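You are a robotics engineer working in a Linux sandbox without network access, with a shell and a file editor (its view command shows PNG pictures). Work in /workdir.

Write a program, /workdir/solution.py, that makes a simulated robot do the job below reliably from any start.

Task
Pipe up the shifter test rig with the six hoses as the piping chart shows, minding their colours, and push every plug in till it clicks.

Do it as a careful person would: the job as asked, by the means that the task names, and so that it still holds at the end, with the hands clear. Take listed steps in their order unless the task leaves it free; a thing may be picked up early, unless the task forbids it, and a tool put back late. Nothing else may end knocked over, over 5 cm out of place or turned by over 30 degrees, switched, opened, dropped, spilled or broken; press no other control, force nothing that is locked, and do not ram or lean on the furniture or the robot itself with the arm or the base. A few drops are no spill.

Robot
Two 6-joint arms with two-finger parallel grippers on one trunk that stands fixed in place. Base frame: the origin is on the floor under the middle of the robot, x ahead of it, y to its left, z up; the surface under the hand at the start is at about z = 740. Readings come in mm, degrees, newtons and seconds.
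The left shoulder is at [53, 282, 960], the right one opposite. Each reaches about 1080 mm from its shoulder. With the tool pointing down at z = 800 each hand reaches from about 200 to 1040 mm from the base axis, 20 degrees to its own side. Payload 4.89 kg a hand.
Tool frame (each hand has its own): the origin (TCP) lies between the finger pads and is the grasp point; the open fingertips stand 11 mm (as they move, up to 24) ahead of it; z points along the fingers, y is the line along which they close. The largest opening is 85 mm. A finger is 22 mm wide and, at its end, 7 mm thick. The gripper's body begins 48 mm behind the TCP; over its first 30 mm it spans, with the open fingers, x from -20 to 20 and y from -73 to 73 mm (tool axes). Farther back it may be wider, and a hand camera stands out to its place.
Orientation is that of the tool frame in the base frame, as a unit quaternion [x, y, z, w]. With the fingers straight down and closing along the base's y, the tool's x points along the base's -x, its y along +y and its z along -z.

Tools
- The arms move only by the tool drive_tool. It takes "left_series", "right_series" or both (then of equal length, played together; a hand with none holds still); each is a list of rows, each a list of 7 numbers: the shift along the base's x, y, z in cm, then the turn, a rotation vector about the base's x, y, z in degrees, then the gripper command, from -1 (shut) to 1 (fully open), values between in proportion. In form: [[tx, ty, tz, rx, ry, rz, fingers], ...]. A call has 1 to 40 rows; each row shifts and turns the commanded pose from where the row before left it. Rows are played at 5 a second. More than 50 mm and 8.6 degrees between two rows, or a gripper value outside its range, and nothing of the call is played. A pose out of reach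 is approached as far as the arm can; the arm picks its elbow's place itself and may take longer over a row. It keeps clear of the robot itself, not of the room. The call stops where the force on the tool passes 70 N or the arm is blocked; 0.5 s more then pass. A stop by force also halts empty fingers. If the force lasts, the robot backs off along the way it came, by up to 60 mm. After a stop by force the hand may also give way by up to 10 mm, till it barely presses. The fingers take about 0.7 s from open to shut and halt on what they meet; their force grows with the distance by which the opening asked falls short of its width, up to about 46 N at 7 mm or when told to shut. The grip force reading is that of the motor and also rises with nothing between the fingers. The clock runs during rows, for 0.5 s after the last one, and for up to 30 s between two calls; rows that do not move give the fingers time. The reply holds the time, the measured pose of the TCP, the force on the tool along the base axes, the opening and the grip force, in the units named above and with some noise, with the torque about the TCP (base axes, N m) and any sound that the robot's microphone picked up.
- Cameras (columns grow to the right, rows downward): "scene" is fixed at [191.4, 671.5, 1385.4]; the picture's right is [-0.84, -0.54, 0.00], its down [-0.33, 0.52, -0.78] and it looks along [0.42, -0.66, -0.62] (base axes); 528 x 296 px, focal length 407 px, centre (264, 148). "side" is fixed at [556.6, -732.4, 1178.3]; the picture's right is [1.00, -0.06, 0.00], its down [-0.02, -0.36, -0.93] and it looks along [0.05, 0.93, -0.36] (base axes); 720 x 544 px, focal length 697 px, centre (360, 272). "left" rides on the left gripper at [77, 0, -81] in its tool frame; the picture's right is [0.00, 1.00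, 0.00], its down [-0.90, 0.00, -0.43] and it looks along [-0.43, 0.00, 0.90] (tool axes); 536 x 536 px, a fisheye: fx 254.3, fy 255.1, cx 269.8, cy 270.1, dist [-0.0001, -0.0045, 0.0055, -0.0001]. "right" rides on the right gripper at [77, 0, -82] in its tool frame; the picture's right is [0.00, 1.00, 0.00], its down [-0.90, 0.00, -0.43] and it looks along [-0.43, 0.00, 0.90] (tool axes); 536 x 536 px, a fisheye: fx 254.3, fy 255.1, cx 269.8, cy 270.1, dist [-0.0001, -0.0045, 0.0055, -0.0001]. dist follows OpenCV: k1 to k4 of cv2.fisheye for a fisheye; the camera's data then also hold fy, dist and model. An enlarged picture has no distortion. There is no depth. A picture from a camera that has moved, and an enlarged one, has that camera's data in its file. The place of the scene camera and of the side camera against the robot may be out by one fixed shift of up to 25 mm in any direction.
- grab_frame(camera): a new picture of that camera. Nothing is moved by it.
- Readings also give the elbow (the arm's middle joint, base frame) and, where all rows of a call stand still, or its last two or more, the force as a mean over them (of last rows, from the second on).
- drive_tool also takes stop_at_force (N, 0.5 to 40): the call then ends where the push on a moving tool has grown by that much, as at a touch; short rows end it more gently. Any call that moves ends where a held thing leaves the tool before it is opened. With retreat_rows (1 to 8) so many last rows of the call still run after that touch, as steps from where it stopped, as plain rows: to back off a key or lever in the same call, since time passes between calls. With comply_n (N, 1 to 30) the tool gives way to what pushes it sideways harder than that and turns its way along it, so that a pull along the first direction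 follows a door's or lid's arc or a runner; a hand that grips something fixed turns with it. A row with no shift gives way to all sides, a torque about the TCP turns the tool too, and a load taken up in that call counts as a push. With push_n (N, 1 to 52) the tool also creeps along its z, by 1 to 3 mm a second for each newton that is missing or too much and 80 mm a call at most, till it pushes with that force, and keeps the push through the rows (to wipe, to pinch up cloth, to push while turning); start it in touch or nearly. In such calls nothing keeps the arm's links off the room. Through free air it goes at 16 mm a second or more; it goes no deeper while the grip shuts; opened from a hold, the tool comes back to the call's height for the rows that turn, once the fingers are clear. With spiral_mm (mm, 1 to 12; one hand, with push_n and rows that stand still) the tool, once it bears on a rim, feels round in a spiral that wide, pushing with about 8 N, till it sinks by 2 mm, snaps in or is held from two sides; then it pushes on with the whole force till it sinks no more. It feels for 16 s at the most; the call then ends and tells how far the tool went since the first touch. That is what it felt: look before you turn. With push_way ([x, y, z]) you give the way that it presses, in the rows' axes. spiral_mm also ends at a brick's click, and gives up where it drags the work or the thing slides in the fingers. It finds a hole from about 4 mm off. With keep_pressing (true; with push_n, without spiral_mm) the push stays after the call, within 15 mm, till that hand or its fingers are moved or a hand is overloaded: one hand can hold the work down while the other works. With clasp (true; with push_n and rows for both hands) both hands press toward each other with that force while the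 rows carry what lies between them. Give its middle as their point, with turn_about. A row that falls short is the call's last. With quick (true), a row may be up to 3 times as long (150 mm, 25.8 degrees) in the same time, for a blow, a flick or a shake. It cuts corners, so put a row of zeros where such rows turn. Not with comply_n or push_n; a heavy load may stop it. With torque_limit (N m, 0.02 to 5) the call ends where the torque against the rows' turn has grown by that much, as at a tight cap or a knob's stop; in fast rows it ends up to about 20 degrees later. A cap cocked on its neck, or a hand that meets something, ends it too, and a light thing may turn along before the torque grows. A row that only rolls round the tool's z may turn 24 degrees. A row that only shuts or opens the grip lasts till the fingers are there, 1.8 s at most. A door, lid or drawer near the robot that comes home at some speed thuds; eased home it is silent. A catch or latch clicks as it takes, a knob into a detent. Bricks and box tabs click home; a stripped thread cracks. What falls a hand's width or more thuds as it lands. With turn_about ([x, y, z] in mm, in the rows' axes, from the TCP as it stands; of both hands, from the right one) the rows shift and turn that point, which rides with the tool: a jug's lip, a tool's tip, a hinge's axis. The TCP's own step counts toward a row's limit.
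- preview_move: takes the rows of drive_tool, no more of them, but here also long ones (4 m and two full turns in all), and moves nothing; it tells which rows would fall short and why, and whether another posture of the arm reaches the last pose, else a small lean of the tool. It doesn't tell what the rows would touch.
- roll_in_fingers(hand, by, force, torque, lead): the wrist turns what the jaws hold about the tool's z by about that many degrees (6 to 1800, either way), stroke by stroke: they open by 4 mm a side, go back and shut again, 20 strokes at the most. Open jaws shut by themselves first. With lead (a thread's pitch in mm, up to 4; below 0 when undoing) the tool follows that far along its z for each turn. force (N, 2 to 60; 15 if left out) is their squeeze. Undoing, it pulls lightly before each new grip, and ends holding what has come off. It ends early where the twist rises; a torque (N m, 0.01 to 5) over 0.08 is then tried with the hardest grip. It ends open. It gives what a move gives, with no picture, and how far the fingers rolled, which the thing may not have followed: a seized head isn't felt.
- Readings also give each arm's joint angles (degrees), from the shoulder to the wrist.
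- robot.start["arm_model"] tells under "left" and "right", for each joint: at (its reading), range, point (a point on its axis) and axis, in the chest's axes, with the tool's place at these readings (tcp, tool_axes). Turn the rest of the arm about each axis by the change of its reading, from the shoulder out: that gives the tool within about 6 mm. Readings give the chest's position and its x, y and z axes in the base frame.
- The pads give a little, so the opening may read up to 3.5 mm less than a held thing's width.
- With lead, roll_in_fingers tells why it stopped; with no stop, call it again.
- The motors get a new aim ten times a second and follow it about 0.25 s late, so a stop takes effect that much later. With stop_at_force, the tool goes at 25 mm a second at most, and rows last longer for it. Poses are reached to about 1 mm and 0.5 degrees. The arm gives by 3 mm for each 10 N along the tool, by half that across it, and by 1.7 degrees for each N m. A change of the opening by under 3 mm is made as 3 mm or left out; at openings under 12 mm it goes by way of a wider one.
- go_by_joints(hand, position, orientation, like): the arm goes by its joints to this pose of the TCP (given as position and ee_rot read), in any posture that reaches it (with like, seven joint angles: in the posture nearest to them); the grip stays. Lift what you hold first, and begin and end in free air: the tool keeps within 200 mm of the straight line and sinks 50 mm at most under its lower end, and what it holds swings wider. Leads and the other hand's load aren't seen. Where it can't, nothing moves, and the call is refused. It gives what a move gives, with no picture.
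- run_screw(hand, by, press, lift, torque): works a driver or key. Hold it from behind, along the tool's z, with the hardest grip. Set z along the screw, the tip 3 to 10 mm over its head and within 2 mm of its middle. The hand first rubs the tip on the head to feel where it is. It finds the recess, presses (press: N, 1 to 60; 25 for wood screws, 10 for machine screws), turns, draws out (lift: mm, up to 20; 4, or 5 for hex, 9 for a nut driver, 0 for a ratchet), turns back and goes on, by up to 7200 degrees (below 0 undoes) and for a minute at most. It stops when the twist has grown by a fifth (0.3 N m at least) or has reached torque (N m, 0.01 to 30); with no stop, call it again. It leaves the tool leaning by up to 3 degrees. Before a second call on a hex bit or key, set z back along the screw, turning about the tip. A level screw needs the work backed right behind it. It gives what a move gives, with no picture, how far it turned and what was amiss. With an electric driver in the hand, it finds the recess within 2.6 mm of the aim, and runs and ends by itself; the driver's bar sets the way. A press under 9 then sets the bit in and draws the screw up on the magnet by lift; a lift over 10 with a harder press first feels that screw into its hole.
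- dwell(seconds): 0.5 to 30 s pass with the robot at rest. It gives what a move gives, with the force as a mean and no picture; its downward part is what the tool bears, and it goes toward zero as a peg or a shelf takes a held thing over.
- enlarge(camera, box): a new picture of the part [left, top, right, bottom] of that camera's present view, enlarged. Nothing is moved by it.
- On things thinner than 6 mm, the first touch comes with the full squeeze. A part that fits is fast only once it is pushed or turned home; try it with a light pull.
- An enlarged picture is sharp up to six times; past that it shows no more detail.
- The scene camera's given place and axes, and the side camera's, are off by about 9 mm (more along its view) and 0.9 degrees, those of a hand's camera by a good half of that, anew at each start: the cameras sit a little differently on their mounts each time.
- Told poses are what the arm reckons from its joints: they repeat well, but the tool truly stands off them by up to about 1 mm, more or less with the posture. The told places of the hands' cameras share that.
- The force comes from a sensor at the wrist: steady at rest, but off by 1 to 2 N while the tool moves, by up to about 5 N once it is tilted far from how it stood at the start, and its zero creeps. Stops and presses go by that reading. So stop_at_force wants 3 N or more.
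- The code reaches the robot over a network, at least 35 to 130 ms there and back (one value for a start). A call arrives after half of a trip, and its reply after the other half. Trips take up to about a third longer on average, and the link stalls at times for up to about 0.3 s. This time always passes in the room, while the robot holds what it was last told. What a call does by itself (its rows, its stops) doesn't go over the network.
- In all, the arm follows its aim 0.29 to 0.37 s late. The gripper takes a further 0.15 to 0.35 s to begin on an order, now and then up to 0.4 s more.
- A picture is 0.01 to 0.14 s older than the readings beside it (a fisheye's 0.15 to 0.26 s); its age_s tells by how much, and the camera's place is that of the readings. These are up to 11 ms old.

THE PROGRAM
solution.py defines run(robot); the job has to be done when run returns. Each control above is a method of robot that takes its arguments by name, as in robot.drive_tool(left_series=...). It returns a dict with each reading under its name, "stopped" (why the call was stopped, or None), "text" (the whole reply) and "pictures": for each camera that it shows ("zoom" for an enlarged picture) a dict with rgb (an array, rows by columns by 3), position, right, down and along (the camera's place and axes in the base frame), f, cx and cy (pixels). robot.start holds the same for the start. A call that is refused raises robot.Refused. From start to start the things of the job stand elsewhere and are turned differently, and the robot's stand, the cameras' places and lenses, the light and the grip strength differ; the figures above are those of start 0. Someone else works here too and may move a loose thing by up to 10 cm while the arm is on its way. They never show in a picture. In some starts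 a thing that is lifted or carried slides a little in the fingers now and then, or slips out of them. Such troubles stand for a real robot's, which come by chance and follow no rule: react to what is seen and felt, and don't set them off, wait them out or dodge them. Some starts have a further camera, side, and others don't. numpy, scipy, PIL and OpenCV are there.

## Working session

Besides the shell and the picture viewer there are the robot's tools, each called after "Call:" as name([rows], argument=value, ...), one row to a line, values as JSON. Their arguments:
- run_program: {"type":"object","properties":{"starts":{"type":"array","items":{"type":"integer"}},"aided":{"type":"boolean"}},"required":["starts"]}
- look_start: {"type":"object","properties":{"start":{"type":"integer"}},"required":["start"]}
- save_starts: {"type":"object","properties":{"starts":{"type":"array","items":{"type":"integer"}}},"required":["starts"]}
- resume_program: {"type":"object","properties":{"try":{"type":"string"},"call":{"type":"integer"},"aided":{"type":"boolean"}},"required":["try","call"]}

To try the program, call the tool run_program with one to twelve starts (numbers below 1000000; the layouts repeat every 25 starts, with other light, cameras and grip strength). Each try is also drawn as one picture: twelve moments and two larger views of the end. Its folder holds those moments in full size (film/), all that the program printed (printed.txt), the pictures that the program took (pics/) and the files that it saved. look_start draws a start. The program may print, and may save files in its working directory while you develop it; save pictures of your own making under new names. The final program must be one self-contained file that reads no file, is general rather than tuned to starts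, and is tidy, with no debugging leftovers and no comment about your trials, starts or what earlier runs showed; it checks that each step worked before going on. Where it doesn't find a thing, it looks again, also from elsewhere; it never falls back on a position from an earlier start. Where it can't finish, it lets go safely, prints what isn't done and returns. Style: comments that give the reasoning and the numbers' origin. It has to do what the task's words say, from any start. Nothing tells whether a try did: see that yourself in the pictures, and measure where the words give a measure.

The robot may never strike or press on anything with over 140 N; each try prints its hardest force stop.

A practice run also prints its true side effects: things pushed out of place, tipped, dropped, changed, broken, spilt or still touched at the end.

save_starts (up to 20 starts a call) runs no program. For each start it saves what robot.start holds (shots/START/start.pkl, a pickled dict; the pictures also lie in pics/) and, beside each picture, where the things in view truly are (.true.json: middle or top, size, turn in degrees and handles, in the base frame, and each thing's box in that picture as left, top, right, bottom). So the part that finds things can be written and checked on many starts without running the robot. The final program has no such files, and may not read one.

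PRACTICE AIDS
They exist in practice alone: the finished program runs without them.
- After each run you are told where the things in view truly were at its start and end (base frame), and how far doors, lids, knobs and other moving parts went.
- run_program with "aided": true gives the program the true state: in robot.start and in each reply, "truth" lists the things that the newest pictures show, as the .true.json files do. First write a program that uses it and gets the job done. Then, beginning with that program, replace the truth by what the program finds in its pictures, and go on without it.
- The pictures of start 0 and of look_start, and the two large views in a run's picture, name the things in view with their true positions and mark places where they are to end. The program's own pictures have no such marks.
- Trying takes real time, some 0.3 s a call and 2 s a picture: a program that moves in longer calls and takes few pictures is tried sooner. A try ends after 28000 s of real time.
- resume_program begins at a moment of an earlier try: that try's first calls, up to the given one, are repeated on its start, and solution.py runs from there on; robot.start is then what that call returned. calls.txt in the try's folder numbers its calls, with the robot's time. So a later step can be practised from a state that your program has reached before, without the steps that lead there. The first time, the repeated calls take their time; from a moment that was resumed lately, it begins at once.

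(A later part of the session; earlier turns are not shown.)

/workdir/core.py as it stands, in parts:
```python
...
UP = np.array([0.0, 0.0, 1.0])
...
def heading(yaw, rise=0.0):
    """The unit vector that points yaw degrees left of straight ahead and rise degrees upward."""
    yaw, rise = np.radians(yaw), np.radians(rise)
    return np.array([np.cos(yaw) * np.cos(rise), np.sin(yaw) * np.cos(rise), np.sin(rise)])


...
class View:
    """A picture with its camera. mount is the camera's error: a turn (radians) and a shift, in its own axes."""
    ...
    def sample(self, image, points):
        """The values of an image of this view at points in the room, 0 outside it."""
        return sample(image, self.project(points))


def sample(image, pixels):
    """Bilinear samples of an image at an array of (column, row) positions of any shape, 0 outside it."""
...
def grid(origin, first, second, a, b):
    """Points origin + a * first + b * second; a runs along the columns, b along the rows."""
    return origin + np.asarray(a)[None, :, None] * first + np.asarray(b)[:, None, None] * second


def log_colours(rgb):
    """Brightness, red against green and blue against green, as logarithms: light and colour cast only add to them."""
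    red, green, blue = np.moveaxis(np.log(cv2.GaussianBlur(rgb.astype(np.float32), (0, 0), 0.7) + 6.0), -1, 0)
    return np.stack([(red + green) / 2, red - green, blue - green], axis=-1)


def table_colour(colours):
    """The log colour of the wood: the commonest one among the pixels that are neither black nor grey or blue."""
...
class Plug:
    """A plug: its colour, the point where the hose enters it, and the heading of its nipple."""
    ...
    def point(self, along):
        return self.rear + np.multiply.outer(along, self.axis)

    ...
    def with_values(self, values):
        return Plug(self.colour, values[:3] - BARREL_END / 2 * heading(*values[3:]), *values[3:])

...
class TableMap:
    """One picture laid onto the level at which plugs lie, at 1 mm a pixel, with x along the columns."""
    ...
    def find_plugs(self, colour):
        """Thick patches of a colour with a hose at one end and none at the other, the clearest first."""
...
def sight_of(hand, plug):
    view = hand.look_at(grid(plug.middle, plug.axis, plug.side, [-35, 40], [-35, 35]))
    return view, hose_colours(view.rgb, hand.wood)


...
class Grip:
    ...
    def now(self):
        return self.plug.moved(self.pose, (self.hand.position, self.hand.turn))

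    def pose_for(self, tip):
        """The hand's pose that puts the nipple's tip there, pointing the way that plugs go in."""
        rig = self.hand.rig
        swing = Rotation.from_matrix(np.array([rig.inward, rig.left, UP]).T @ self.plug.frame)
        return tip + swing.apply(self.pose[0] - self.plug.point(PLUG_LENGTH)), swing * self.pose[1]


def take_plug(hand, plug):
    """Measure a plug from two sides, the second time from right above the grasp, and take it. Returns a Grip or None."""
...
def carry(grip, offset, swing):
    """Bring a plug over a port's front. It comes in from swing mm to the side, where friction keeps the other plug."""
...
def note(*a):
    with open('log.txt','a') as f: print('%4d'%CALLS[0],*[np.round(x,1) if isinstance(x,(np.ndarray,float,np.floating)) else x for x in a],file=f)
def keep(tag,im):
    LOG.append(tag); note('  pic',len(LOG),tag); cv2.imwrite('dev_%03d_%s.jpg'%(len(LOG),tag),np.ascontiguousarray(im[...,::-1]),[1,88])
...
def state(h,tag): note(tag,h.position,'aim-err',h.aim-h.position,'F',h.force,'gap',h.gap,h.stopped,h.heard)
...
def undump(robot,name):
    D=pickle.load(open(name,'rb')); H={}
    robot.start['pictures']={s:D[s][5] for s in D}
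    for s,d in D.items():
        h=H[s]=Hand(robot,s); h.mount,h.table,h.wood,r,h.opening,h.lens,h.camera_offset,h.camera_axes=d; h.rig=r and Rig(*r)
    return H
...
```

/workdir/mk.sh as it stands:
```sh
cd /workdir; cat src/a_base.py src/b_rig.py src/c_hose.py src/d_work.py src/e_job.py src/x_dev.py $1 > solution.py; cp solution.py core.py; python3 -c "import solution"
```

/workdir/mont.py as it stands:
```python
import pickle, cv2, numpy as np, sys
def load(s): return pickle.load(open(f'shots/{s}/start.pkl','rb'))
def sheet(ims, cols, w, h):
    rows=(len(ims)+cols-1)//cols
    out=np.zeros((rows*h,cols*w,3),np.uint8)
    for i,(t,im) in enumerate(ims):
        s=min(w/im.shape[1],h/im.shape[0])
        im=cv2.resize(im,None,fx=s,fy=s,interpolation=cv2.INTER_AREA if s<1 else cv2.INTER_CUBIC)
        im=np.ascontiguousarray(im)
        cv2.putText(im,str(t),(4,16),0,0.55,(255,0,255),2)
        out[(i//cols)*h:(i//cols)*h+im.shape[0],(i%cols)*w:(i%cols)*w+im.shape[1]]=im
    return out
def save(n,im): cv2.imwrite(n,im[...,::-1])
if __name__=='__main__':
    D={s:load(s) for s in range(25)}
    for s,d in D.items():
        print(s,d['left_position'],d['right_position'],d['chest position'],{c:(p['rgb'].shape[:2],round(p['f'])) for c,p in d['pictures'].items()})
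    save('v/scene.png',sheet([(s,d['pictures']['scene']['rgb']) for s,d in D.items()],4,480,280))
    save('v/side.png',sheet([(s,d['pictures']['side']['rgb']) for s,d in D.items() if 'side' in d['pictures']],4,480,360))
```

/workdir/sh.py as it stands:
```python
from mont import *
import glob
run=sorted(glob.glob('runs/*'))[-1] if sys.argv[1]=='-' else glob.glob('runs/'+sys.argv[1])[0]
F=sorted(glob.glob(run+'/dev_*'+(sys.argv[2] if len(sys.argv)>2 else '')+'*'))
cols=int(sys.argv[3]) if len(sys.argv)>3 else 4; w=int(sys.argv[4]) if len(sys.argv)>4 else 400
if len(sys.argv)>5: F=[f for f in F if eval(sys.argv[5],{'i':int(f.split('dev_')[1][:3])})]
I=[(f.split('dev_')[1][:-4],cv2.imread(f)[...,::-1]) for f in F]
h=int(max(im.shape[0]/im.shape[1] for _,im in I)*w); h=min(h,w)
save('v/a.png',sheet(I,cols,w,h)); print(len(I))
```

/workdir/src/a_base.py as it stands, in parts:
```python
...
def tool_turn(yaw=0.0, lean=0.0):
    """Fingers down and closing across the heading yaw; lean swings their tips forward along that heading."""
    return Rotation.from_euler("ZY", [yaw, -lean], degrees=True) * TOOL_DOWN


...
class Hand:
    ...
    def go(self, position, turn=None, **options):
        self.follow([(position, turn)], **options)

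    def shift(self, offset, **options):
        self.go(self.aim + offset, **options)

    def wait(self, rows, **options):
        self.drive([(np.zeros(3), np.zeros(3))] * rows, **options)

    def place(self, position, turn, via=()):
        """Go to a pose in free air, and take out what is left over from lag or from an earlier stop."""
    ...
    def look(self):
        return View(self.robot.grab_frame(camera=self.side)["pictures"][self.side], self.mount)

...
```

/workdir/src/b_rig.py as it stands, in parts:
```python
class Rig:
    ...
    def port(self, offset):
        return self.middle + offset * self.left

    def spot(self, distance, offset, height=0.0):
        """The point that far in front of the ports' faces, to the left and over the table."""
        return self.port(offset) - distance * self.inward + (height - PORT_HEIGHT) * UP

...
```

```bash
cd /workdir; grep -v 'pic ' runs/013_start0/log.txt | cut -c1-200 | head -70; wc -l runs/013_start0/log.txt
```

```text
  25 calibrated left 739.9 [736.1  47.6 783.9] 0.0 [-4.4 -0.4 -3.8] 0.0 [7, 6, 5, 4, 5]
  51 calibrated right 739.6 [734.5  47.6 783.6] -0.1 [1.9 1.4 2. ] 0.1 [7, 5, 6, 4, 5]
  55   hoses [('r', None, -6), ('r', None, -6), ('y', None, -7), ('y', None, -8), ('b', None, -3), ('b', None, -3), ('b', None, -2), ('b', None, -2)]
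  62   hoses [('r', None, 78), ('r', None, -2), ('r', None, -3), ('y', None, -3), ('y', None, -3), ('b', None, -4), ('b', None, -3)]
  62 tow blue -1
  69   hoses [('r', None, 80), ('y', None, 78), ('b', None, -29), ('b', None, -28)]
  69   pinch blue at 24 wanted 28 of 29 cost 0.2 yaw 0.5
  80   lowered [ 467.5 -135.3  764.3] aim-err [0. 0. 0.] F [0.3 0.3 1.2] gap 16.0 stopped in row 7 (right hand): the force on the tool changed by as much as was asked; the commanded pose now lies on t
  82   shut [ 467.5 -135.3  764.4] aim-err [ 0.   0.  -0.1] F [0.2 0.3 0.3] gap 4.5 None 
  95   dragged [ 308.  -147.2  766. ] aim-err [0.6 0.3 0.3] F [ 0.3 -0.1  0.2] gap 4.5 None 
 101   hoses [('r', None, -6), ('r', None, -7), ('y', None, -6), ('y', None, -6), ('b', None, 78), ('b', None, -3), ('b', None, -2)]
 108   hoses [('r', None, 78), ('r', None, -3), ('r', None, -2), ('y', None, -3), ('y', None, -3), ('b', None, -3), ('b', None, -3)]
 108 tow red -1
 115   hoses [('r', None, 79), ('y', None, 78), ('b', None, -41), ('b', None, -14)]
 115   pinch red at 39 wanted 39 of 79 cost 0.0 yaw -72.8
 126   lowered [561.  -44.8 764.5] aim-err [ 0.5  0.4 -0.2] F [0.6 0.1 0.2] gap 15.5 None 
 127   shut [561.  -44.8 764.5] aim-err [ 0.5  0.4 -0.2] F [0.6 0.1 0.3] gap 4.5 None 
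 141   dragged [294.8 -16.4 766.6] aim-err [ 0.8  0.  -0.3] F [0.5 0.4 0.8] gap 4.0 None 
 148   hoses [('r', None, 78), ('y', None, -3), ('y', None, -3), ('b', None, -2), ('b', None, -2), ('b', None, -1), ('b', None, -1)]
 155   hoses [('r', None, -95), ('r', None, -2), ('r', None, -2), ('y', None, -3), ('y', None, -3), ('b', None, -4), ('b', None, -3)]
 155 tow red 1
 159   hoses [('r', None, -29), ('r', None, -29), ('y', None, -22), ('y', None, -41), ('b', None, 79)]
 159   pinch red at 24 wanted 28 of 29 cost 0.2 yaw 1.5
 170   lowered [488.9 214.8 764.8] aim-err [ 0.2  0.4 -0.2] F [-1.   1.1 -0. ] gap 15.5 None 
 172   shut [488.9 214.9 764.8] aim-err [ 0.2  0.3 -0.2] F [-1.   1.1  0. ] gap 4.5 None 
 185   dragged [309.8 243.5 767.2] aim-err [ 0.7  0.1 -0.6] F [-0.8  0.5 -0.4] gap 4.5 None 
 191   hoses [('r', None, 78), ('r', None, -95), ('y', None, -3), ('y', None, -3), ('b', None, -3), ('b', None, -3)]
 197   hoses [('r', None, 78), ('y', None, -6), ('y', None, -6), ('b', None, 78), ('b', None, -2), ('b', None, -2)]
 197 tow yellow 1
 204   hoses [('y', None, 75), ('b', None, -43)]
 204   pinch yellow at 36 wanted 37 of 75 cost 0.0 yaw -100.0
 217   lowered [541.7 420.5 769.2] aim-err [0. 0. 0.] F [-1.3  0.4  0.9] gap 15.5 stopped in row 6 (left hand): the force on the tool changed by as much as was asked; the commanded pose now lies on th
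 222   hoses [('r', None, 78), ('r', None, -95), ('y', None, -3), ('y', None, -3), ('b', None, -4), ('b', None, -3)]
 229   hoses [('r', None, 78), ('y', None, -3), ('y', None, -3), ('b', None, -2), ('b', None, -2), ('b', None, -1), ('b', None, -1)]
 229 tow yellow 1
 236   hoses [('y', None, 75), ('b', None, -42)]
 236   pinch yellow at 37 wanted 37 of 75 cost 0.0 yaw 72.0
 247   lowered [541.9 423.3 768.9] aim-err [0. 0. 0.] F [-0.5  1.1  1.8] gap 16.0 stopped in row 6 (left hand): the force on the tool changed by as much as was asked; the commanded pose now lies on th
 252   hoses [('r', None, 78), ('r', None, -95), ('y', None, -3), ('y', None, -3), ('b', None, -3), ('b', None, -3)]
 258   hoses [('r', None, 78), ('y', None, -6), ('y', None, -6), ('b', None, 78), ('b', None, -2), ('b', None, -2)]
 258 tow yellow 1
 265   hoses [('y', None, -34), ('y', None, -41), ('b', None, -43)]
 265   pinch yellow at 29 wanted 33 of 34 cost 0.2 yaw -30.0
 277   lowered [538.2 389.5 764.5] aim-err [0. 0. 0.] F [-0.8  0.4  0.3] gap 16.0 stopped in row 7 (left hand): the force on the tool changed by as much as was asked; the commanded pose now lies on th
 278   shut [538.2 389.5 764.5] aim-err [0. 0. 0.] F [-0.9  0.4 -0.4] gap 4.5 None 
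 289   dragged [324.4 372.  786.4] aim-err [-14.2   0.1 -19.8] F [-0.3  0.6 -0.4] gap 4.5 None 
 294   hoses [('r', None, 78), ('r', None, -96), ('y', None, 78), ('b', None, -3), ('b', None, -3)]
 301   hoses [('r', None, 78), ('y', None, -3), ('y', None, -3), ('b', None, -2), ('b', None, -2), ('b', None, -1), ('b', None, -1)]
 301 tow blue 1
 308   hoses [('b', None, -3), ('b', None, -2)]
 312   hoses [('r', None, 78), ('r', None, -95), ('y', None, 78), ('b', None, -4), ('b', None, -3)]
 318   hoses [('r', None, 78), ('y', None, -8), ('y', None, -7), ('y', None, -4), ('b', None, 78), ('b', None, -2), ('b', None, -2)]
 318 tow yellow -1
 322   hoses [('y', None, -4), ('y', None, -2)]
 325   hoses [('r', None, 78), ('y', None, -8), ('y', None, -6), ('y', None, -4), ('b', None, 78), ('b', None, -2), ('b', None, -2)]
 332   hoses [('r', None, 78), ('r', None, -95), ('y', None, 78), ('b', None, -4), ('b', None, -3)]
 332 tow yellow -1
 338   hoses [('y', None, -3), ('y', None, -2)]
 342   hoses [('r', None, 78), ('y', None, -6), ('y', None, -6), ('b', None, 78), ('b', None, -2), ('b', None, -2)]
 348   hoses [('r', None, 78), ('r', None, -95), ('y', None, 78), ('b', None, -3), ('b', None, -3)]
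 348 tow blue 1
 352   hoses [('b', None, -3), ('b', None, -2)]
 356   hoses [('r', None, 78), ('r', None, -95), ('y', None, 78), ('b', None, -3), ('b', None, -3)]
 362   hoses [('r', None, 78), ('y', None, -6), ('y', None, -6), ('y', None, -4), ('b', None, 78), ('b', None, -2), ('b', None, -2)]
 362 tow blue 1
 369   hoses [('b', None, -3), ('b', None, -2)]
 372   hoses [('r', None, 78), ('r', None, -95), ('y', None, 78), ('b', None, -3), ('b', None, -3)]
 379   hoses [('r', None, 78), ('y', None, -7), ('y', None, -6), ('y', None, -4), ('b', None, 78), ('b', None, -2), ('b', None, -2)]
 379 tow yellow -1
 383   hoses [('y', None, -4), ('y', None, -3)]
1517 runs/013_start0/log.txt
```

```bash
cd /workdir; python3 sh.py - 'map' 4 450 'i in (1,2,3,4,7,12,13,25)'; ls runs/013_start0/pics | head -30 | tr '\n' ' '; du -sh runs/013_start0
```

```text
8
000_left.json 000_left.png 000_right.json 000_right.png 000_scene.json 000_scene.png 000_side.json 000_side.png 009_zoom.json 009_zoom.png 012_zoom.json 012_zoom.png 014_zoom.json 014_zoom.png 017_zoom.json 017_zoom.png 019_zoom.json 019_zoom.png 030_zoom.json 030_zoom.png 032_zoom.json 032_zoom.png 035_zoom.json 035_zoom.png 037_zoom.json 037_zoom.png 039_zoom.json 039_zoom.png 043_zoom.json 043_zoom.png 248M	runs/013_start0
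```

View /workdir/v/a.png

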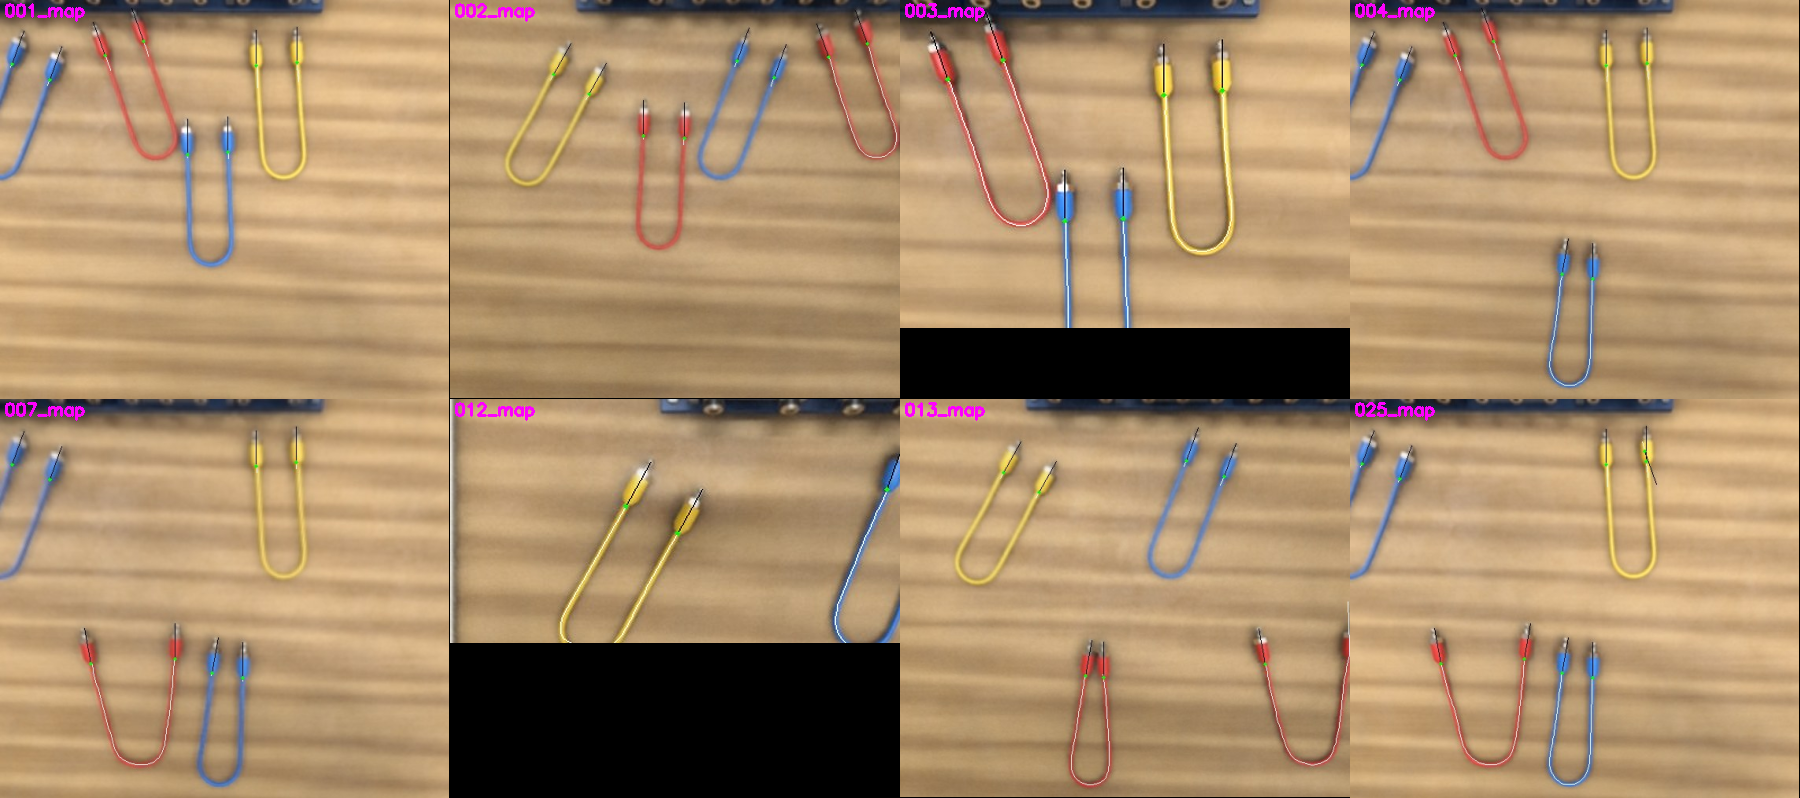

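```bash
cd /workdir; grep -v 'pic ' runs/013_start0/log.txt | grep -v 'hoses \[' | grep -B7 -A5 'in hand' | cut -c1-700 | head -60; cat runs/013_start0/pics/043_zoom.json; python3 -c "
import cv2; print(cv2.imread('runs/013_start0/pics/043_zoom.png').shape)"
```

```text
1845 tow blue 1
1852 connect yellow 66 256 seated False False
1855   can take yellow [251.6 322.6] 0.0 0.0 True
1865   plug [453.6 370.9   6.3] 2.9 rise 1.2 share 1.0
1870   lowered [454.6 370.7 765.8] aim-err [-0.3  0.3  0.1] F [-1.7  0.2 -0.6] gap 22.5 None 
1871   shut [454.7 370.7 765.8] aim-err [-0.4  0.3  0.1] F [-1.8  0.3 -0.6] gap 14.8 None 
1890   carried [691.6 114.3 827.1] aim-err [-0.3 -0.8  0.3] F [-2.   0.8 -0.4] gap 14.5 None 
1895   in hand [ 3.4 -0.3 -4.   0.2  7.1] tip [ 3.2 -0.1  0. ] 1.0 bores [[ 0.  -0.2  0.8]
 [10.8  1.8  0.3]
 [-3.8 10.8  0.4]
 [ 2.8 10.8  0.4]]
1907    clock: 1907.6
left_position: [716.8, 113.4, 805.3]
--
2528 checkpoint {}
2528 connect blue -21 -106 seated False False
2534   can take blue [ 278.3 -166.9] -10.0 0.0 True
2543   plug [ 424.7 -112.1    5.8] -6.0 rise -2.3 share 0.9
2548   lowered [ 425.4 -111.9  766. ] aim-err [ 0.1 -0.3 -0.4] F [ 0.7 -0.  -1.5] gap 22.0 None 
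2549   shut [ 425.4 -111.9  766. ] aim-err [ 0.1 -0.3 -0.4] F [ 0.7  0.1 -1.3] gap 14.5 None 
2566   carried [687.8  27.8 828.7] aim-err [ 0.2 -0.9 -0.5] F [ 0.5 -0.5 -2.3] gap 14.5 None 
2571   in hand [ 2.3  0.2 -2.4  0.3  8.6] tip [2.  0.4 2.4] 1.0 bores [[ -5.2  -8.2   0.3]
 [  0.   -0.2   0.8]
 [-11.   10.8   0.3]
 [ -2.8  10.8   0.4]
 [  3.5  10.8   0.3]]
2578    clock: 2578.6
--
2578   tip [13.2 -0.9 -4.7]
2581 connect blue -21 -106 seated True False
2583   can take blue [ 182.  -205.3] -90.0 0.0 True
2591   plug [ 552.1 -123.5    6.4] -93.1 rise -2.8 share 1.0
2595   lowered [ 552.3 -124.7  765.8] aim-err [-0.2  0.4 -0.2] F [ 0.5  0.2 -1.3] gap 22.5 None 
2597   shut [ 552.4 -124.8  764.7] aim-err [-0.3  0.5  0.9] F [ 0.4  0.2 -1.1] gap 14.5 None 
2608   carried [689.  -58.7 825.1] aim-err [-0.7  0.4  1.2] F [-0.2 -0.1 -1.8] gap 14.5 None 
2612   in hand [ 3.2  0.5 -2.7 -0.1  9.2] tip [2.8 0.4 2.4] 1.0 bores [[-11.  -10.8   0.2]
 [ 10.8 -10.5   0.3]
 [ 10.8  -6.    0.3]
 [  0.   -0.2   0.9]
 [ 10.8   0.8   0.3]
 [-10.8   1.    0.3]
--
3483 tow blue -1
3500 connect yellow -146 -256 seated False False
3506   can take yellow [ 269.1 -252.7] 10.0 0.0 True
3515   plug [ 435.  -209.3    6.9] 15.5 rise 0.9 share 1.0
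3520   lowered [ 436.4 -209.5  765.9] aim-err [-0.7  0.4 -0.3] F [ 0.5 -0.5 -0.1] gap 21.5 None 
3521   shut [ 436.4 -209.5  766. ] aim-err [-0.7  0.4 -0.4] F [ 0.5 -0.6 -0. ] gap 14.5 None 
3537   carried [690.3 -97.8 827.6] aim-err [-0.8 -0.3 -0.6] F [ 0.7 -0.6 -1. ] gap 14.5 None 
3542   in hand [ 2.8  0.7 -3.7  0.2  8.2] tip [2.5 0.8 0.8] 1.0 bores [[ 0.2  0.   0.9]
 [-2.8 10.8  0.4]
 [ 3.8 10.8  0.4]]
3552    clock: 3552.8
left_position: [480.2, 399.3, 1020.1]
left_ee_rot: [0.0, 1.0, 0.0, 0.003]
{"position": [457.6, -127.0, 1179.7], "right": [0.0003, 1.0, 0.0044], "down": [0.9035, -0.0021, 0.4285], "along": [0.4285, 0.004, -0.9035], "f": 242.5, "cx": 272.5, "cy": 433.6, "age_s": 0.19}(536, 536, 3)
```

```bash
cd /workdir; grep -v 'pic ' runs/013_start0/log.txt | grep -A16 ' clock: ' | grep -v '^right_\|^left_\|chest' | cut -c1-600 | head -30; grep 'pushed\|  tip' runs/013_start0/log.txt | cut -c1-500;  python3 sh.py - 'hand' 4 450
```

```text
1907    clock: 1907.6
--
2578    clock: 2578.6
--
2627    clock: 2627.9
--
3552    clock: 3552.8
1907   pushed [716.8 113.4 805.3] aim-err [0. 0. 0.] F [-18.4   0.9   1. ] gap 14.5 stopped in row 2 (left hand): it sank and bears again, or is held from two sides; the commanded pose is now the measured one 
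1907   tip [ 8.3  0.3 -2.4]
2578   pushed [718.6  26.5 804.1] aim-err [0. 0. 0.] F [-14.5  -1.1  -1. ] gap 14.5 stopped in row 2 (right hand): it sank and bears again, or is held from two sides; the commanded pose is now the measured one snap
2578   tip [13.2 -0.9 -4.7]
2627   pushed [713.9 -58.8 803.9] aim-err [0. 0. 0.] F [-14.2   0.   -1.8] gap 14.5 stopped in row 2 (right hand): it sank and bears again, or is held from two sides; the commanded pose is now the measured one 
2627   tip [ 8.1 -1.  -3.3]
3552   pushed [716.  -98.2 805.1] aim-err [0. 0. 0.] F [-19.2  -0.7   0. ] gap 14.5 stopped in row 2 (right hand): it sank and bears again, or is held from two sides; the commanded pose is now the measured one 
3552   tip [ 8.7 -0.6 -2.8]
4
```

View /workdir/v/a.png

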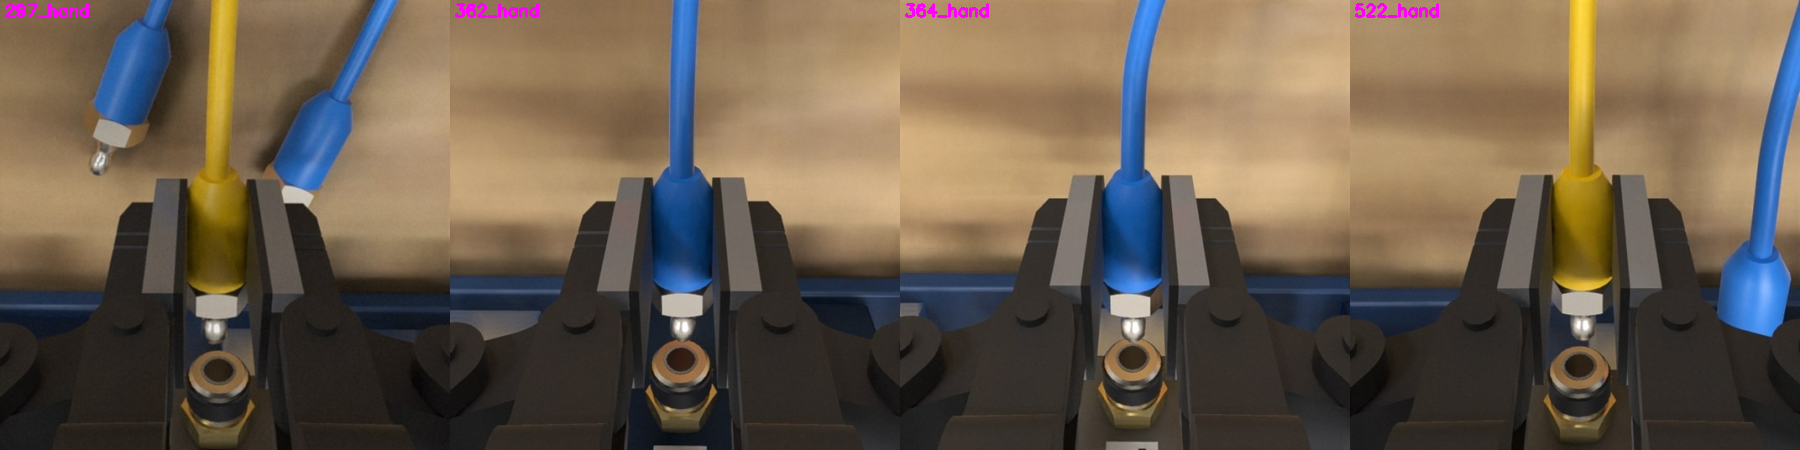

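```bash
cd /workdir; grep -A22 ' 1907    clock' runs/013_start0/log.txt | tail -12 | cut -c1-300; rm -rf runs/013_start0/pics/[1-9]*; cat > src/x_exp.py <<'E'

def run(robot):
    hands=undump(robot,'/workdir/v/state0.pkl'); h=hands['right']; rig=h.rig; L=hands['left']
    for y in (100,200,280,330,380,430,480):
        for yaw in (0,):
            p0=np.array([480,y,765.]); rows=[[*((p0-L.position)/10),0,0,0,1]]+[[-1,0,0,0,0,0,1]]*26
            r=robot.preview_move(left_series=[[float(v) for v in a] for a in rows]); note('reach',y,r['text'][:230].replace('\n',' '))
    turn=tool_turn(rig.yaw)
    h.go(rig.spot(150,-180,280)-turn.apply(h.camera_offset),turn,rest=4)
    M=TableMap(h.look(),h,np.round(rig.spot(330,-400)),np.round(rig.spot(-25,50)))
    p=min(M.find_plugs('yellow'),key=lambda p:p.middle[1])
    g=take_plug(h,p); g.plug=g.plug.with_values(np.r_[g.plug.middle[:2],h.table+7,g.plug.yaw,1.0])
    carry(g,-256,0); port=rig.port(-256)
    def prof(dy,dz,limit,n):
        h.place(*g.pose_for(rig.spot(2,-256+dy,44+dz))); out=[]
        for k in range(n):
            h.shift(2*rig.inward,rest=3); t=g.now().point(45.)-port
            out.append('%.1f/%.0f'%(t[0],-h.force[0])+(' '+h.heard if h.heard else ''))
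            if -h.force[0]>limit: break
        note('offset',dy,dz,' '.join(out),'| tip',t,'F',h.force); keep('o%s_%s'%(dy,dz),sight_of(h,g.now())[0].rgb)
    for dy,dz in [(0,0),(1.5,0),(3,0),(-1.5,0),(0,1.5),(0,3),(0,-1.5),(0,-3)]:
        prof(dy,dz,13,6); h.go(*g.pose_for(rig.spot(4,-256+dy,44+dz)),step=4)
    h.place(*g.pose_for(rig.spot(2,-256,44)))
    h.shift(26*rig.inward,step=1.5,rest=0,stop_at_force=40); state(h,'push'); note(g.now().point(45.)-port)
    h.wait(3); state(h,'wait'); note(g.now().point(45.)-port); keep('end',sight_of(h,g.now())[0].rgb)
E
sh mk.sh src/x_exp.py
```

```text
(no output)
```

Call:
resume_program(try="runs/009_start0", call=34)

```text
start 0: the program ran to its end; ended at 203 s after 109 calls; force stops 0; side effects: hose yellow1 b is still touched; picture: runs/014_start0/film.png
truly, at the start (base frame, mm): blue hose middle [599.0, 148.0, 743.0]; blue hose plug middle [699.0, 136.0, 747.0], turned -112.0 degrees; blue hose plug middle [680.0, 88.0, 747.0], turned -112.0 degrees; blue hose middle [491.0, -109.0, 743.0]; blue hose plug middle [587.0, -80.0, 747.0], turned -88.0 degrees; blue hose plug middle [589.0, -131.0, 747.0], turned -88.0 degrees; red hose middle [512.0, 240.0, 743.0]; red hose plug middle [611.0, 261.0, 747.0], turned -93.0 degrees; red hose plug middle [608.0, 209.0, 747.0], turned -93.0 degrees; red hose middle [626.0, -25.0, 743.0]; red hose plug middle [709.0, 31.0, 747.0], turned -71.0 degrees; red hose plug middle [726.0, -18.0, 747.0], turned -71.0 degrees; yellow hose middle [589.0, 390.0, 743.0]; yellow hose plug middle [687.0, 365.0, 747.0], turned -119.0 degrees; yellow hose plug middle [661.0, 320.0, 747.0], turned -119.0 degrees; yellow hose middle [603.0, -200.0, 743.0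]
truly, at the end (base frame, mm): blue hose middle [599.0, 148.0, 743.0]; blue hose plug middle [699.0, 136.0, 747.0], turned -112.0 degrees; blue hose plug middle [680.0, 88.0, 747.0], turned -112.0 degrees; blue hose middle [491.0, -109.0, 743.0]; blue hose plug middle [587.0, -80.0, 747.0], turned -88.0 degrees; blue hose plug middle [589.0, -131.0, 747.0], turned -88.0 degrees; red hose middle [512.0, 240.0, 743.0]; red hose plug middle [611.0, 261.0, 747.0], turned -93.0 degrees; red hose plug middle [608.0, 209.0, 747.0], turned -93.0 degrees; red hose middle [626.0, -25.0, 743.0]; red hose plug middle [709.0, 31.0, 747.0], turned -71.0 degrees; red hose plug middle [726.0, -18.0, 747.0], turned -71.0 degrees; yellow hose middle [589.0, 390.0, 743.0]; yellow hose plug middle [687.0, 365.0, 747.0], turned -119.0 degrees; yellow hose plug middle [661.0, 320.0, 747.0], turned -119.0 degrees; yellow hose middle [626.0, -192.0, 756.0]
```

```bash
cd /workdir; grep -v 'pic ' runs/014_start0/log.txt | cut -c1-330; python3 sh.py - '' 5 300
```

```text
  56 reach 100 every row is in reach
  56 reach 200 left hand would fall short: row 27 (row 27: the arm would meet the robot's body; short by 5.0 mm and 0.0 degrees; no clear posture reaches the last pose from here; it does with the tool turned by [-15.0, 0.0, 0.0] degrees about th
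  56 reach 280 left hand would fall short: row 20, 21, 22, 23, 24, 25, 26, 27 (row 20: the arm would meet the robot's body; short by 6.0 mm and 0.0 degrees; no clear posture reaches the last pose from here; it does with the tool turned by [-11.0
  56 reach 330 left hand would fall short: row 18, 19, 20, 21, 22, 23, 24, 25, 26, 27 (row 18: the arm would meet the robot's body; short by 10.0 mm and 0.0 degrees; no clear posture reaches the last pose from here; it does with the tool turned 
  56 reach 380 left hand would fall short: row 17, 18, 19, 20, 21, 22, 23, 24, 25, 26, 27 (row 17: the arm would meet the robot's body; short by 12.0 mm and 0.0 degrees; no clear posture reaches the last pose from here; it does with the tool tur
  56 reach 430 left hand would fall short: row 16, 17, 18, 19, 20, 21, 22, 23, 24, 25, 26, 27 (row 16: the arm would meet the robot's body; short by 5.0 mm and 0.0 degrees; no clear posture reaches the last pose from here; it does with the tool 
  56 reach 480 left hand would fall short: row 17, 18, 19, 20, 21, 22, 23, 24, 25, 26, 27 (row 17: the arm would meet the robot's body; short by 8.0 mm and 0.0 degrees; no clear posture reaches the last pose from here; it does with the tool turn
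  67   plug [ 691.1 -218.5    7.4] 4.5 rise -0.7 share 1.0
  72   lowered [ 692.6 -218.8  766.4] aim-err [-0.7  0.4 -0.6] F [0.5 0.2 0.7] gap 21.5 None 
  73   shut [ 692.7 -218.8  766.5] aim-err [-0.8  0.4 -0.7] F [0.4 0.2 0.6] gap 14.5 None 
  77   carried [ 690.1 -208.5  827.4] aim-err [-0.4  0.1  0.1] F [ 0.6 -0.2 -0.3] gap 14.5 None 
  91 offset 0 0 0.7/-0 1.7/2 2.3/5 3.2/9 3.9/13 6.3/11 | tip [ 6.3 -0.5  0.7] F [-11.2  -1.3   4.6]
 106 offset 1.5 0 0.2/-0 1.2/3 2.4/5 3.3/9 6.0/9 6.3/13 | tip [ 6.3 -0.3  0.6] F [-12.9  -4.    5. ]
 118 offset 3 0 -0.5/-0 -0.3/7 -0.2/11 -0.0/17 | tip [-0.   3.  -0.7] F [-17.3  -1.6   3.9]
 133 offset -1.5 0 0.5/0 1.4/2 2.5/6 3.0/10 4.1/12 6.3/12 | tip [ 6.3 -0.5  0.5] F [-11.8   0.8   2. ]
 148 offset 0 1.5 -0.1/-0 1.8/2 2.1/5 3.0/8 3.7/12 6.3/11 | tip [ 6.3 -0.3  0.8] F [-10.5  -1.4  -0.6]
 164 offset 0 3 -0.2/-0 0.6/2 2.0/4 3.0/8 3.7/12 6.2/10 | tip [ 6.2 -0.3  1.2] F [-10.   -1.   -3.2]
 179 offset 0 -1.5 0.2/-0 0.2/4 0.2/10 3.4/11 4.1/12 6.5/11 | tip [ 6.5 -0.1  0.4] F [-11.3  -1.1   4.9]
 191 offset 0 -3 -0.3/-0 -0.0/6 0.0/10 -0.1/16 | tip [-0.1  0.3 -3.8] F [-16.5  -1.4   4.4]
 202 push [ 717.2 -208.7  803.9] aim-err [10.5  0.2 -0.4] F [-33.9  -3.    8.1] gap 14.5 None snap
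 202 [13.1 -0.3 -0.3]
 203 wait [ 717.3 -208.8  803.7] aim-err [10.4  0.3 -0.2] F [-33.8  -2.9   8.1] gap 14.5 None 
 203 [13.1 -0.4 -0.5]
9
```

View /workdir/v/a.png

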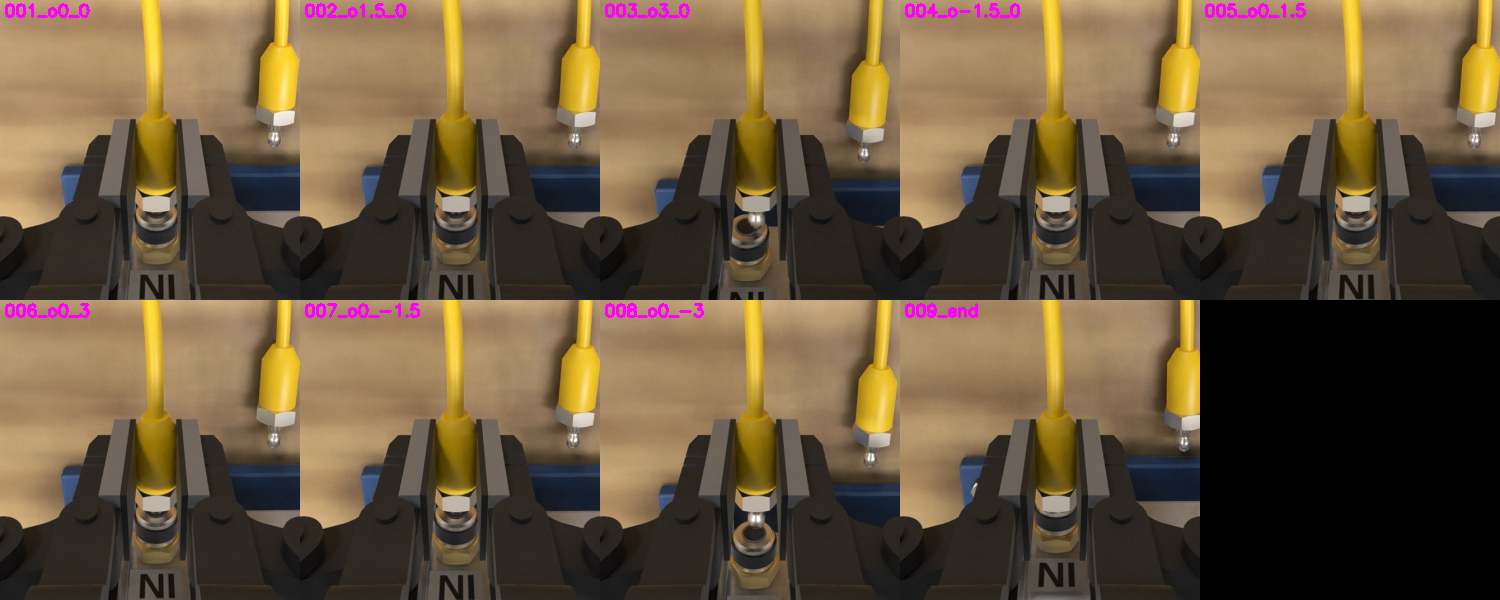

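```bash
cd /workdir; ls runs/013_start0/pics | grep png | tr '\n' ' '; cat > t10.py <<'E'
from mont import *
from core import *
import json, types
def pic(f):
    p=json.load(open(f+'.json')); p['rgb']=cv2.imread(f+'.png')[...,::-1].copy(); return p
D=pickle.load(open('v/state0.pkl','rb')); ims=[]
def strengths(rgb,wood):
    c=log_colours(rgb); red,blue=c[...,1]-wood[1],c[...,2]-wood[2]
    return np.stack([red,(-blue-1.3*np.maximum(red,-0.1)),(blue-red)/2],-1).astype(np.float32)
cases=[(View(pic('runs/013_start0/pics/043_zoom'),D['right'][0]),D['right'][2]),(View(pic('runs/013_start0/pics/047_zoom'),D['left'][0]),D['left'][2])]
for s,h in ((5,'left'),(23,'left')):
    p=load(s)['pictures'][h]; cases.append((View(p),table_colour(log_colours(p['rgb']))))
for v,wood in cases:
    c=v.position; P=grid(np.array([c[0],c[1],747.]),-heading(90),-heading(0),np.arange(-280,280),np.arange(-290,110))
    S=v.sample(strengths(v.rgb,wood),P)
    R=cv2.morphologyEx(cv2.GaussianBlur(S,(0,0),1.0),cv2.MORPH_TOPHAT,cv2.getStructuringElement(cv2.MORPH_ELLIPSE,(25,25)))
    R=np.minimum(R,np.maximum(S,0))
    ims.append(('',np.clip(R*255/0.5,0,255).astype(np.uint8))); print(np.percentile(R.reshape(-1,3),[50,90,97,98.5,99.3,99.9],axis=0).round(2).T.tolist())
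save('v/a.png',sheet(ims,4,450,322))
E
python3 t10.py
```

```text
000_left.png 000_right.png 000_scene.png 000_side.png 009_zoom.png 012_zoom.png 014_zoom.png 017_zoom.png 019_zoom.png 030_zoom.png 032_zoom.png 035_zoom.png 037_zoom.png 039_zoom.png 043_zoom.png 047_zoom.png 051_zoom.png 066_zoom.png 070_zoom.png 074_zoom.png 086_zoom.png 090_zoom.png 092_zoom.png [[0.0, 0.01, 0.03, 0.23, 0.44, 0.67], [0.0, 0.01, 0.02, 0.24, 0.41, 0.59], [0.0, 0.02, 0.27, 0.41, 0.49, 0.67]]
[[0.0, 0.01, 0.22, 0.42, 0.49, 0.73], [0.0, 0.01, 0.02, 0.22, 0.37, 0.55], [0.0, 0.01, 0.14, 0.31, 0.4, 0.62]]
[[0.0, 0.01, 0.07, 0.27, 0.38, 0.59], [0.0, 0.01, 0.02, 0.2, 0.4, 0.7], [0.0, 0.01, 0.04, 0.18, 0.31, 0.46]]
[[0.0, 0.01, 0.11, 0.31, 0.39, 0.68], [0.0, 0.01, 0.02, 0.21, 0.39, 0.64], [0.0, 0.01, 0.18, 0.29, 0.38, 0.61]]
```

View /workdir/v/a.png

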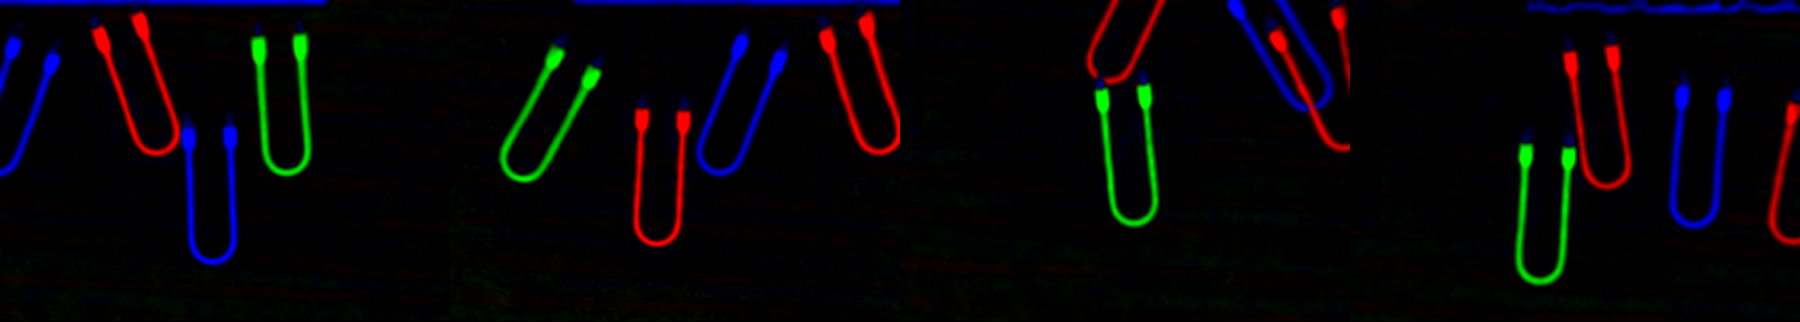

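```bash
cd /workdir; cat > t11.py <<'E'
from mont import *
from core import *
# colour statistics along plugs in close views
out={}
for s in (0,14,19,23,12,15):
    D=pickle.load(open(f'v/data{s}.pkl','rb'))
    for h in('left','right'):
        d=D[h]; wood=table_colour(log_colours(d['fish']['rgb']))
        for T,pics in d['plugs'][1:]:
            if T['tilt']!=91: continue
            yaw=T['yaw']+90; p=Plug(T['name'].split()[0],np.array(T['centre'])-22.5*heading(yaw),yaw,1)
            v=View(pics[0],d['mount']); c=log_colours(v.rgb)-wood
            for k,pts in (('body',grid(p.rear,p.axis,p.side,np.arange(8,22.),np.arange(-4,5.))),('nut',grid(p.rear+4*UP,p.axis,p.side,np.arange(29,33.),np.arange(-3,4.)))):
                out.setdefault((p.colour if k=='body' else 'nut'),[]).append(np.median(v.sample(c,pts).reshape(-1,3),axis=0))
for k,a in out.items(): print(k,len(a),np.round(np.min(a,0),2),np.round(np.median(a,0),2),np.round(np.max(a,0),2))
E
python3 t11.py; ls shots/3 shots/3/pics; python3 -c "
import json;d=json.load(open('/workdir/shots/3/pics/000_left.true.json'));print(str(d)[:600])"
```

```text
yellow 10 [ 0.14 -0.1  -0.97] [ 0.26  0.01 -0.87] [ 0.37  0.05 -0.64]
nut 17 [-0.12 -0.23  0.27] [ 0.47 -0.17  0.33] [ 0.6  -0.16  0.38]
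red 3 [-0.34  0.83  0.27] [-0.24  0.86  0.28] [-0.21  0.92  0.28]
blue 4 [-0.65 -0.95  0.8 ] [-0.6  -0.88  0.82] [-0.42 -0.85  0.85]
shots/3:
pics
start.pkl

shots/3/pics:
000_left.json
000_left.png
000_left.true.json
000_right.json
000_right.png
000_right.true.json
000_scene.json
000_scene.png
000_scene.true.json
000_side.json
000_side.png
000_side.true.json
{'time_s': 0.0, 'things': [{'name': 'blue hose', 'centre': [607.0, 115.0, 743.0], 'corners': [[546.0, 111.0, 742.0], [676.0, 71.0, 747.0], [688.0, 121.0, 747.0], [555.0, 147.0, 742.0]], 'top_z': 747.0, 'box': [204, 216, 252, 306]}, {'name': 'blue hose plug', 'centre': [708.0, 116.0, 747.0], 'size': [17.0, 15.0, 45.0], 'yaw': -104.0, 'tilt': 91, 'foot_top_z': [740.0, 755.0], 'box': [228, 303, 239, 326]}, {'name': 'blue hose plug', 'centre': [696.0, 66.0, 747.0], 'size': [17.0, 15.0, 45.0], 'yaw': -104.0, 'tilt': 91, 'foot_top_z': [740.0, 755.0], 'box': [198, 297, 209, 321]}, {'name': 'blue hose
```

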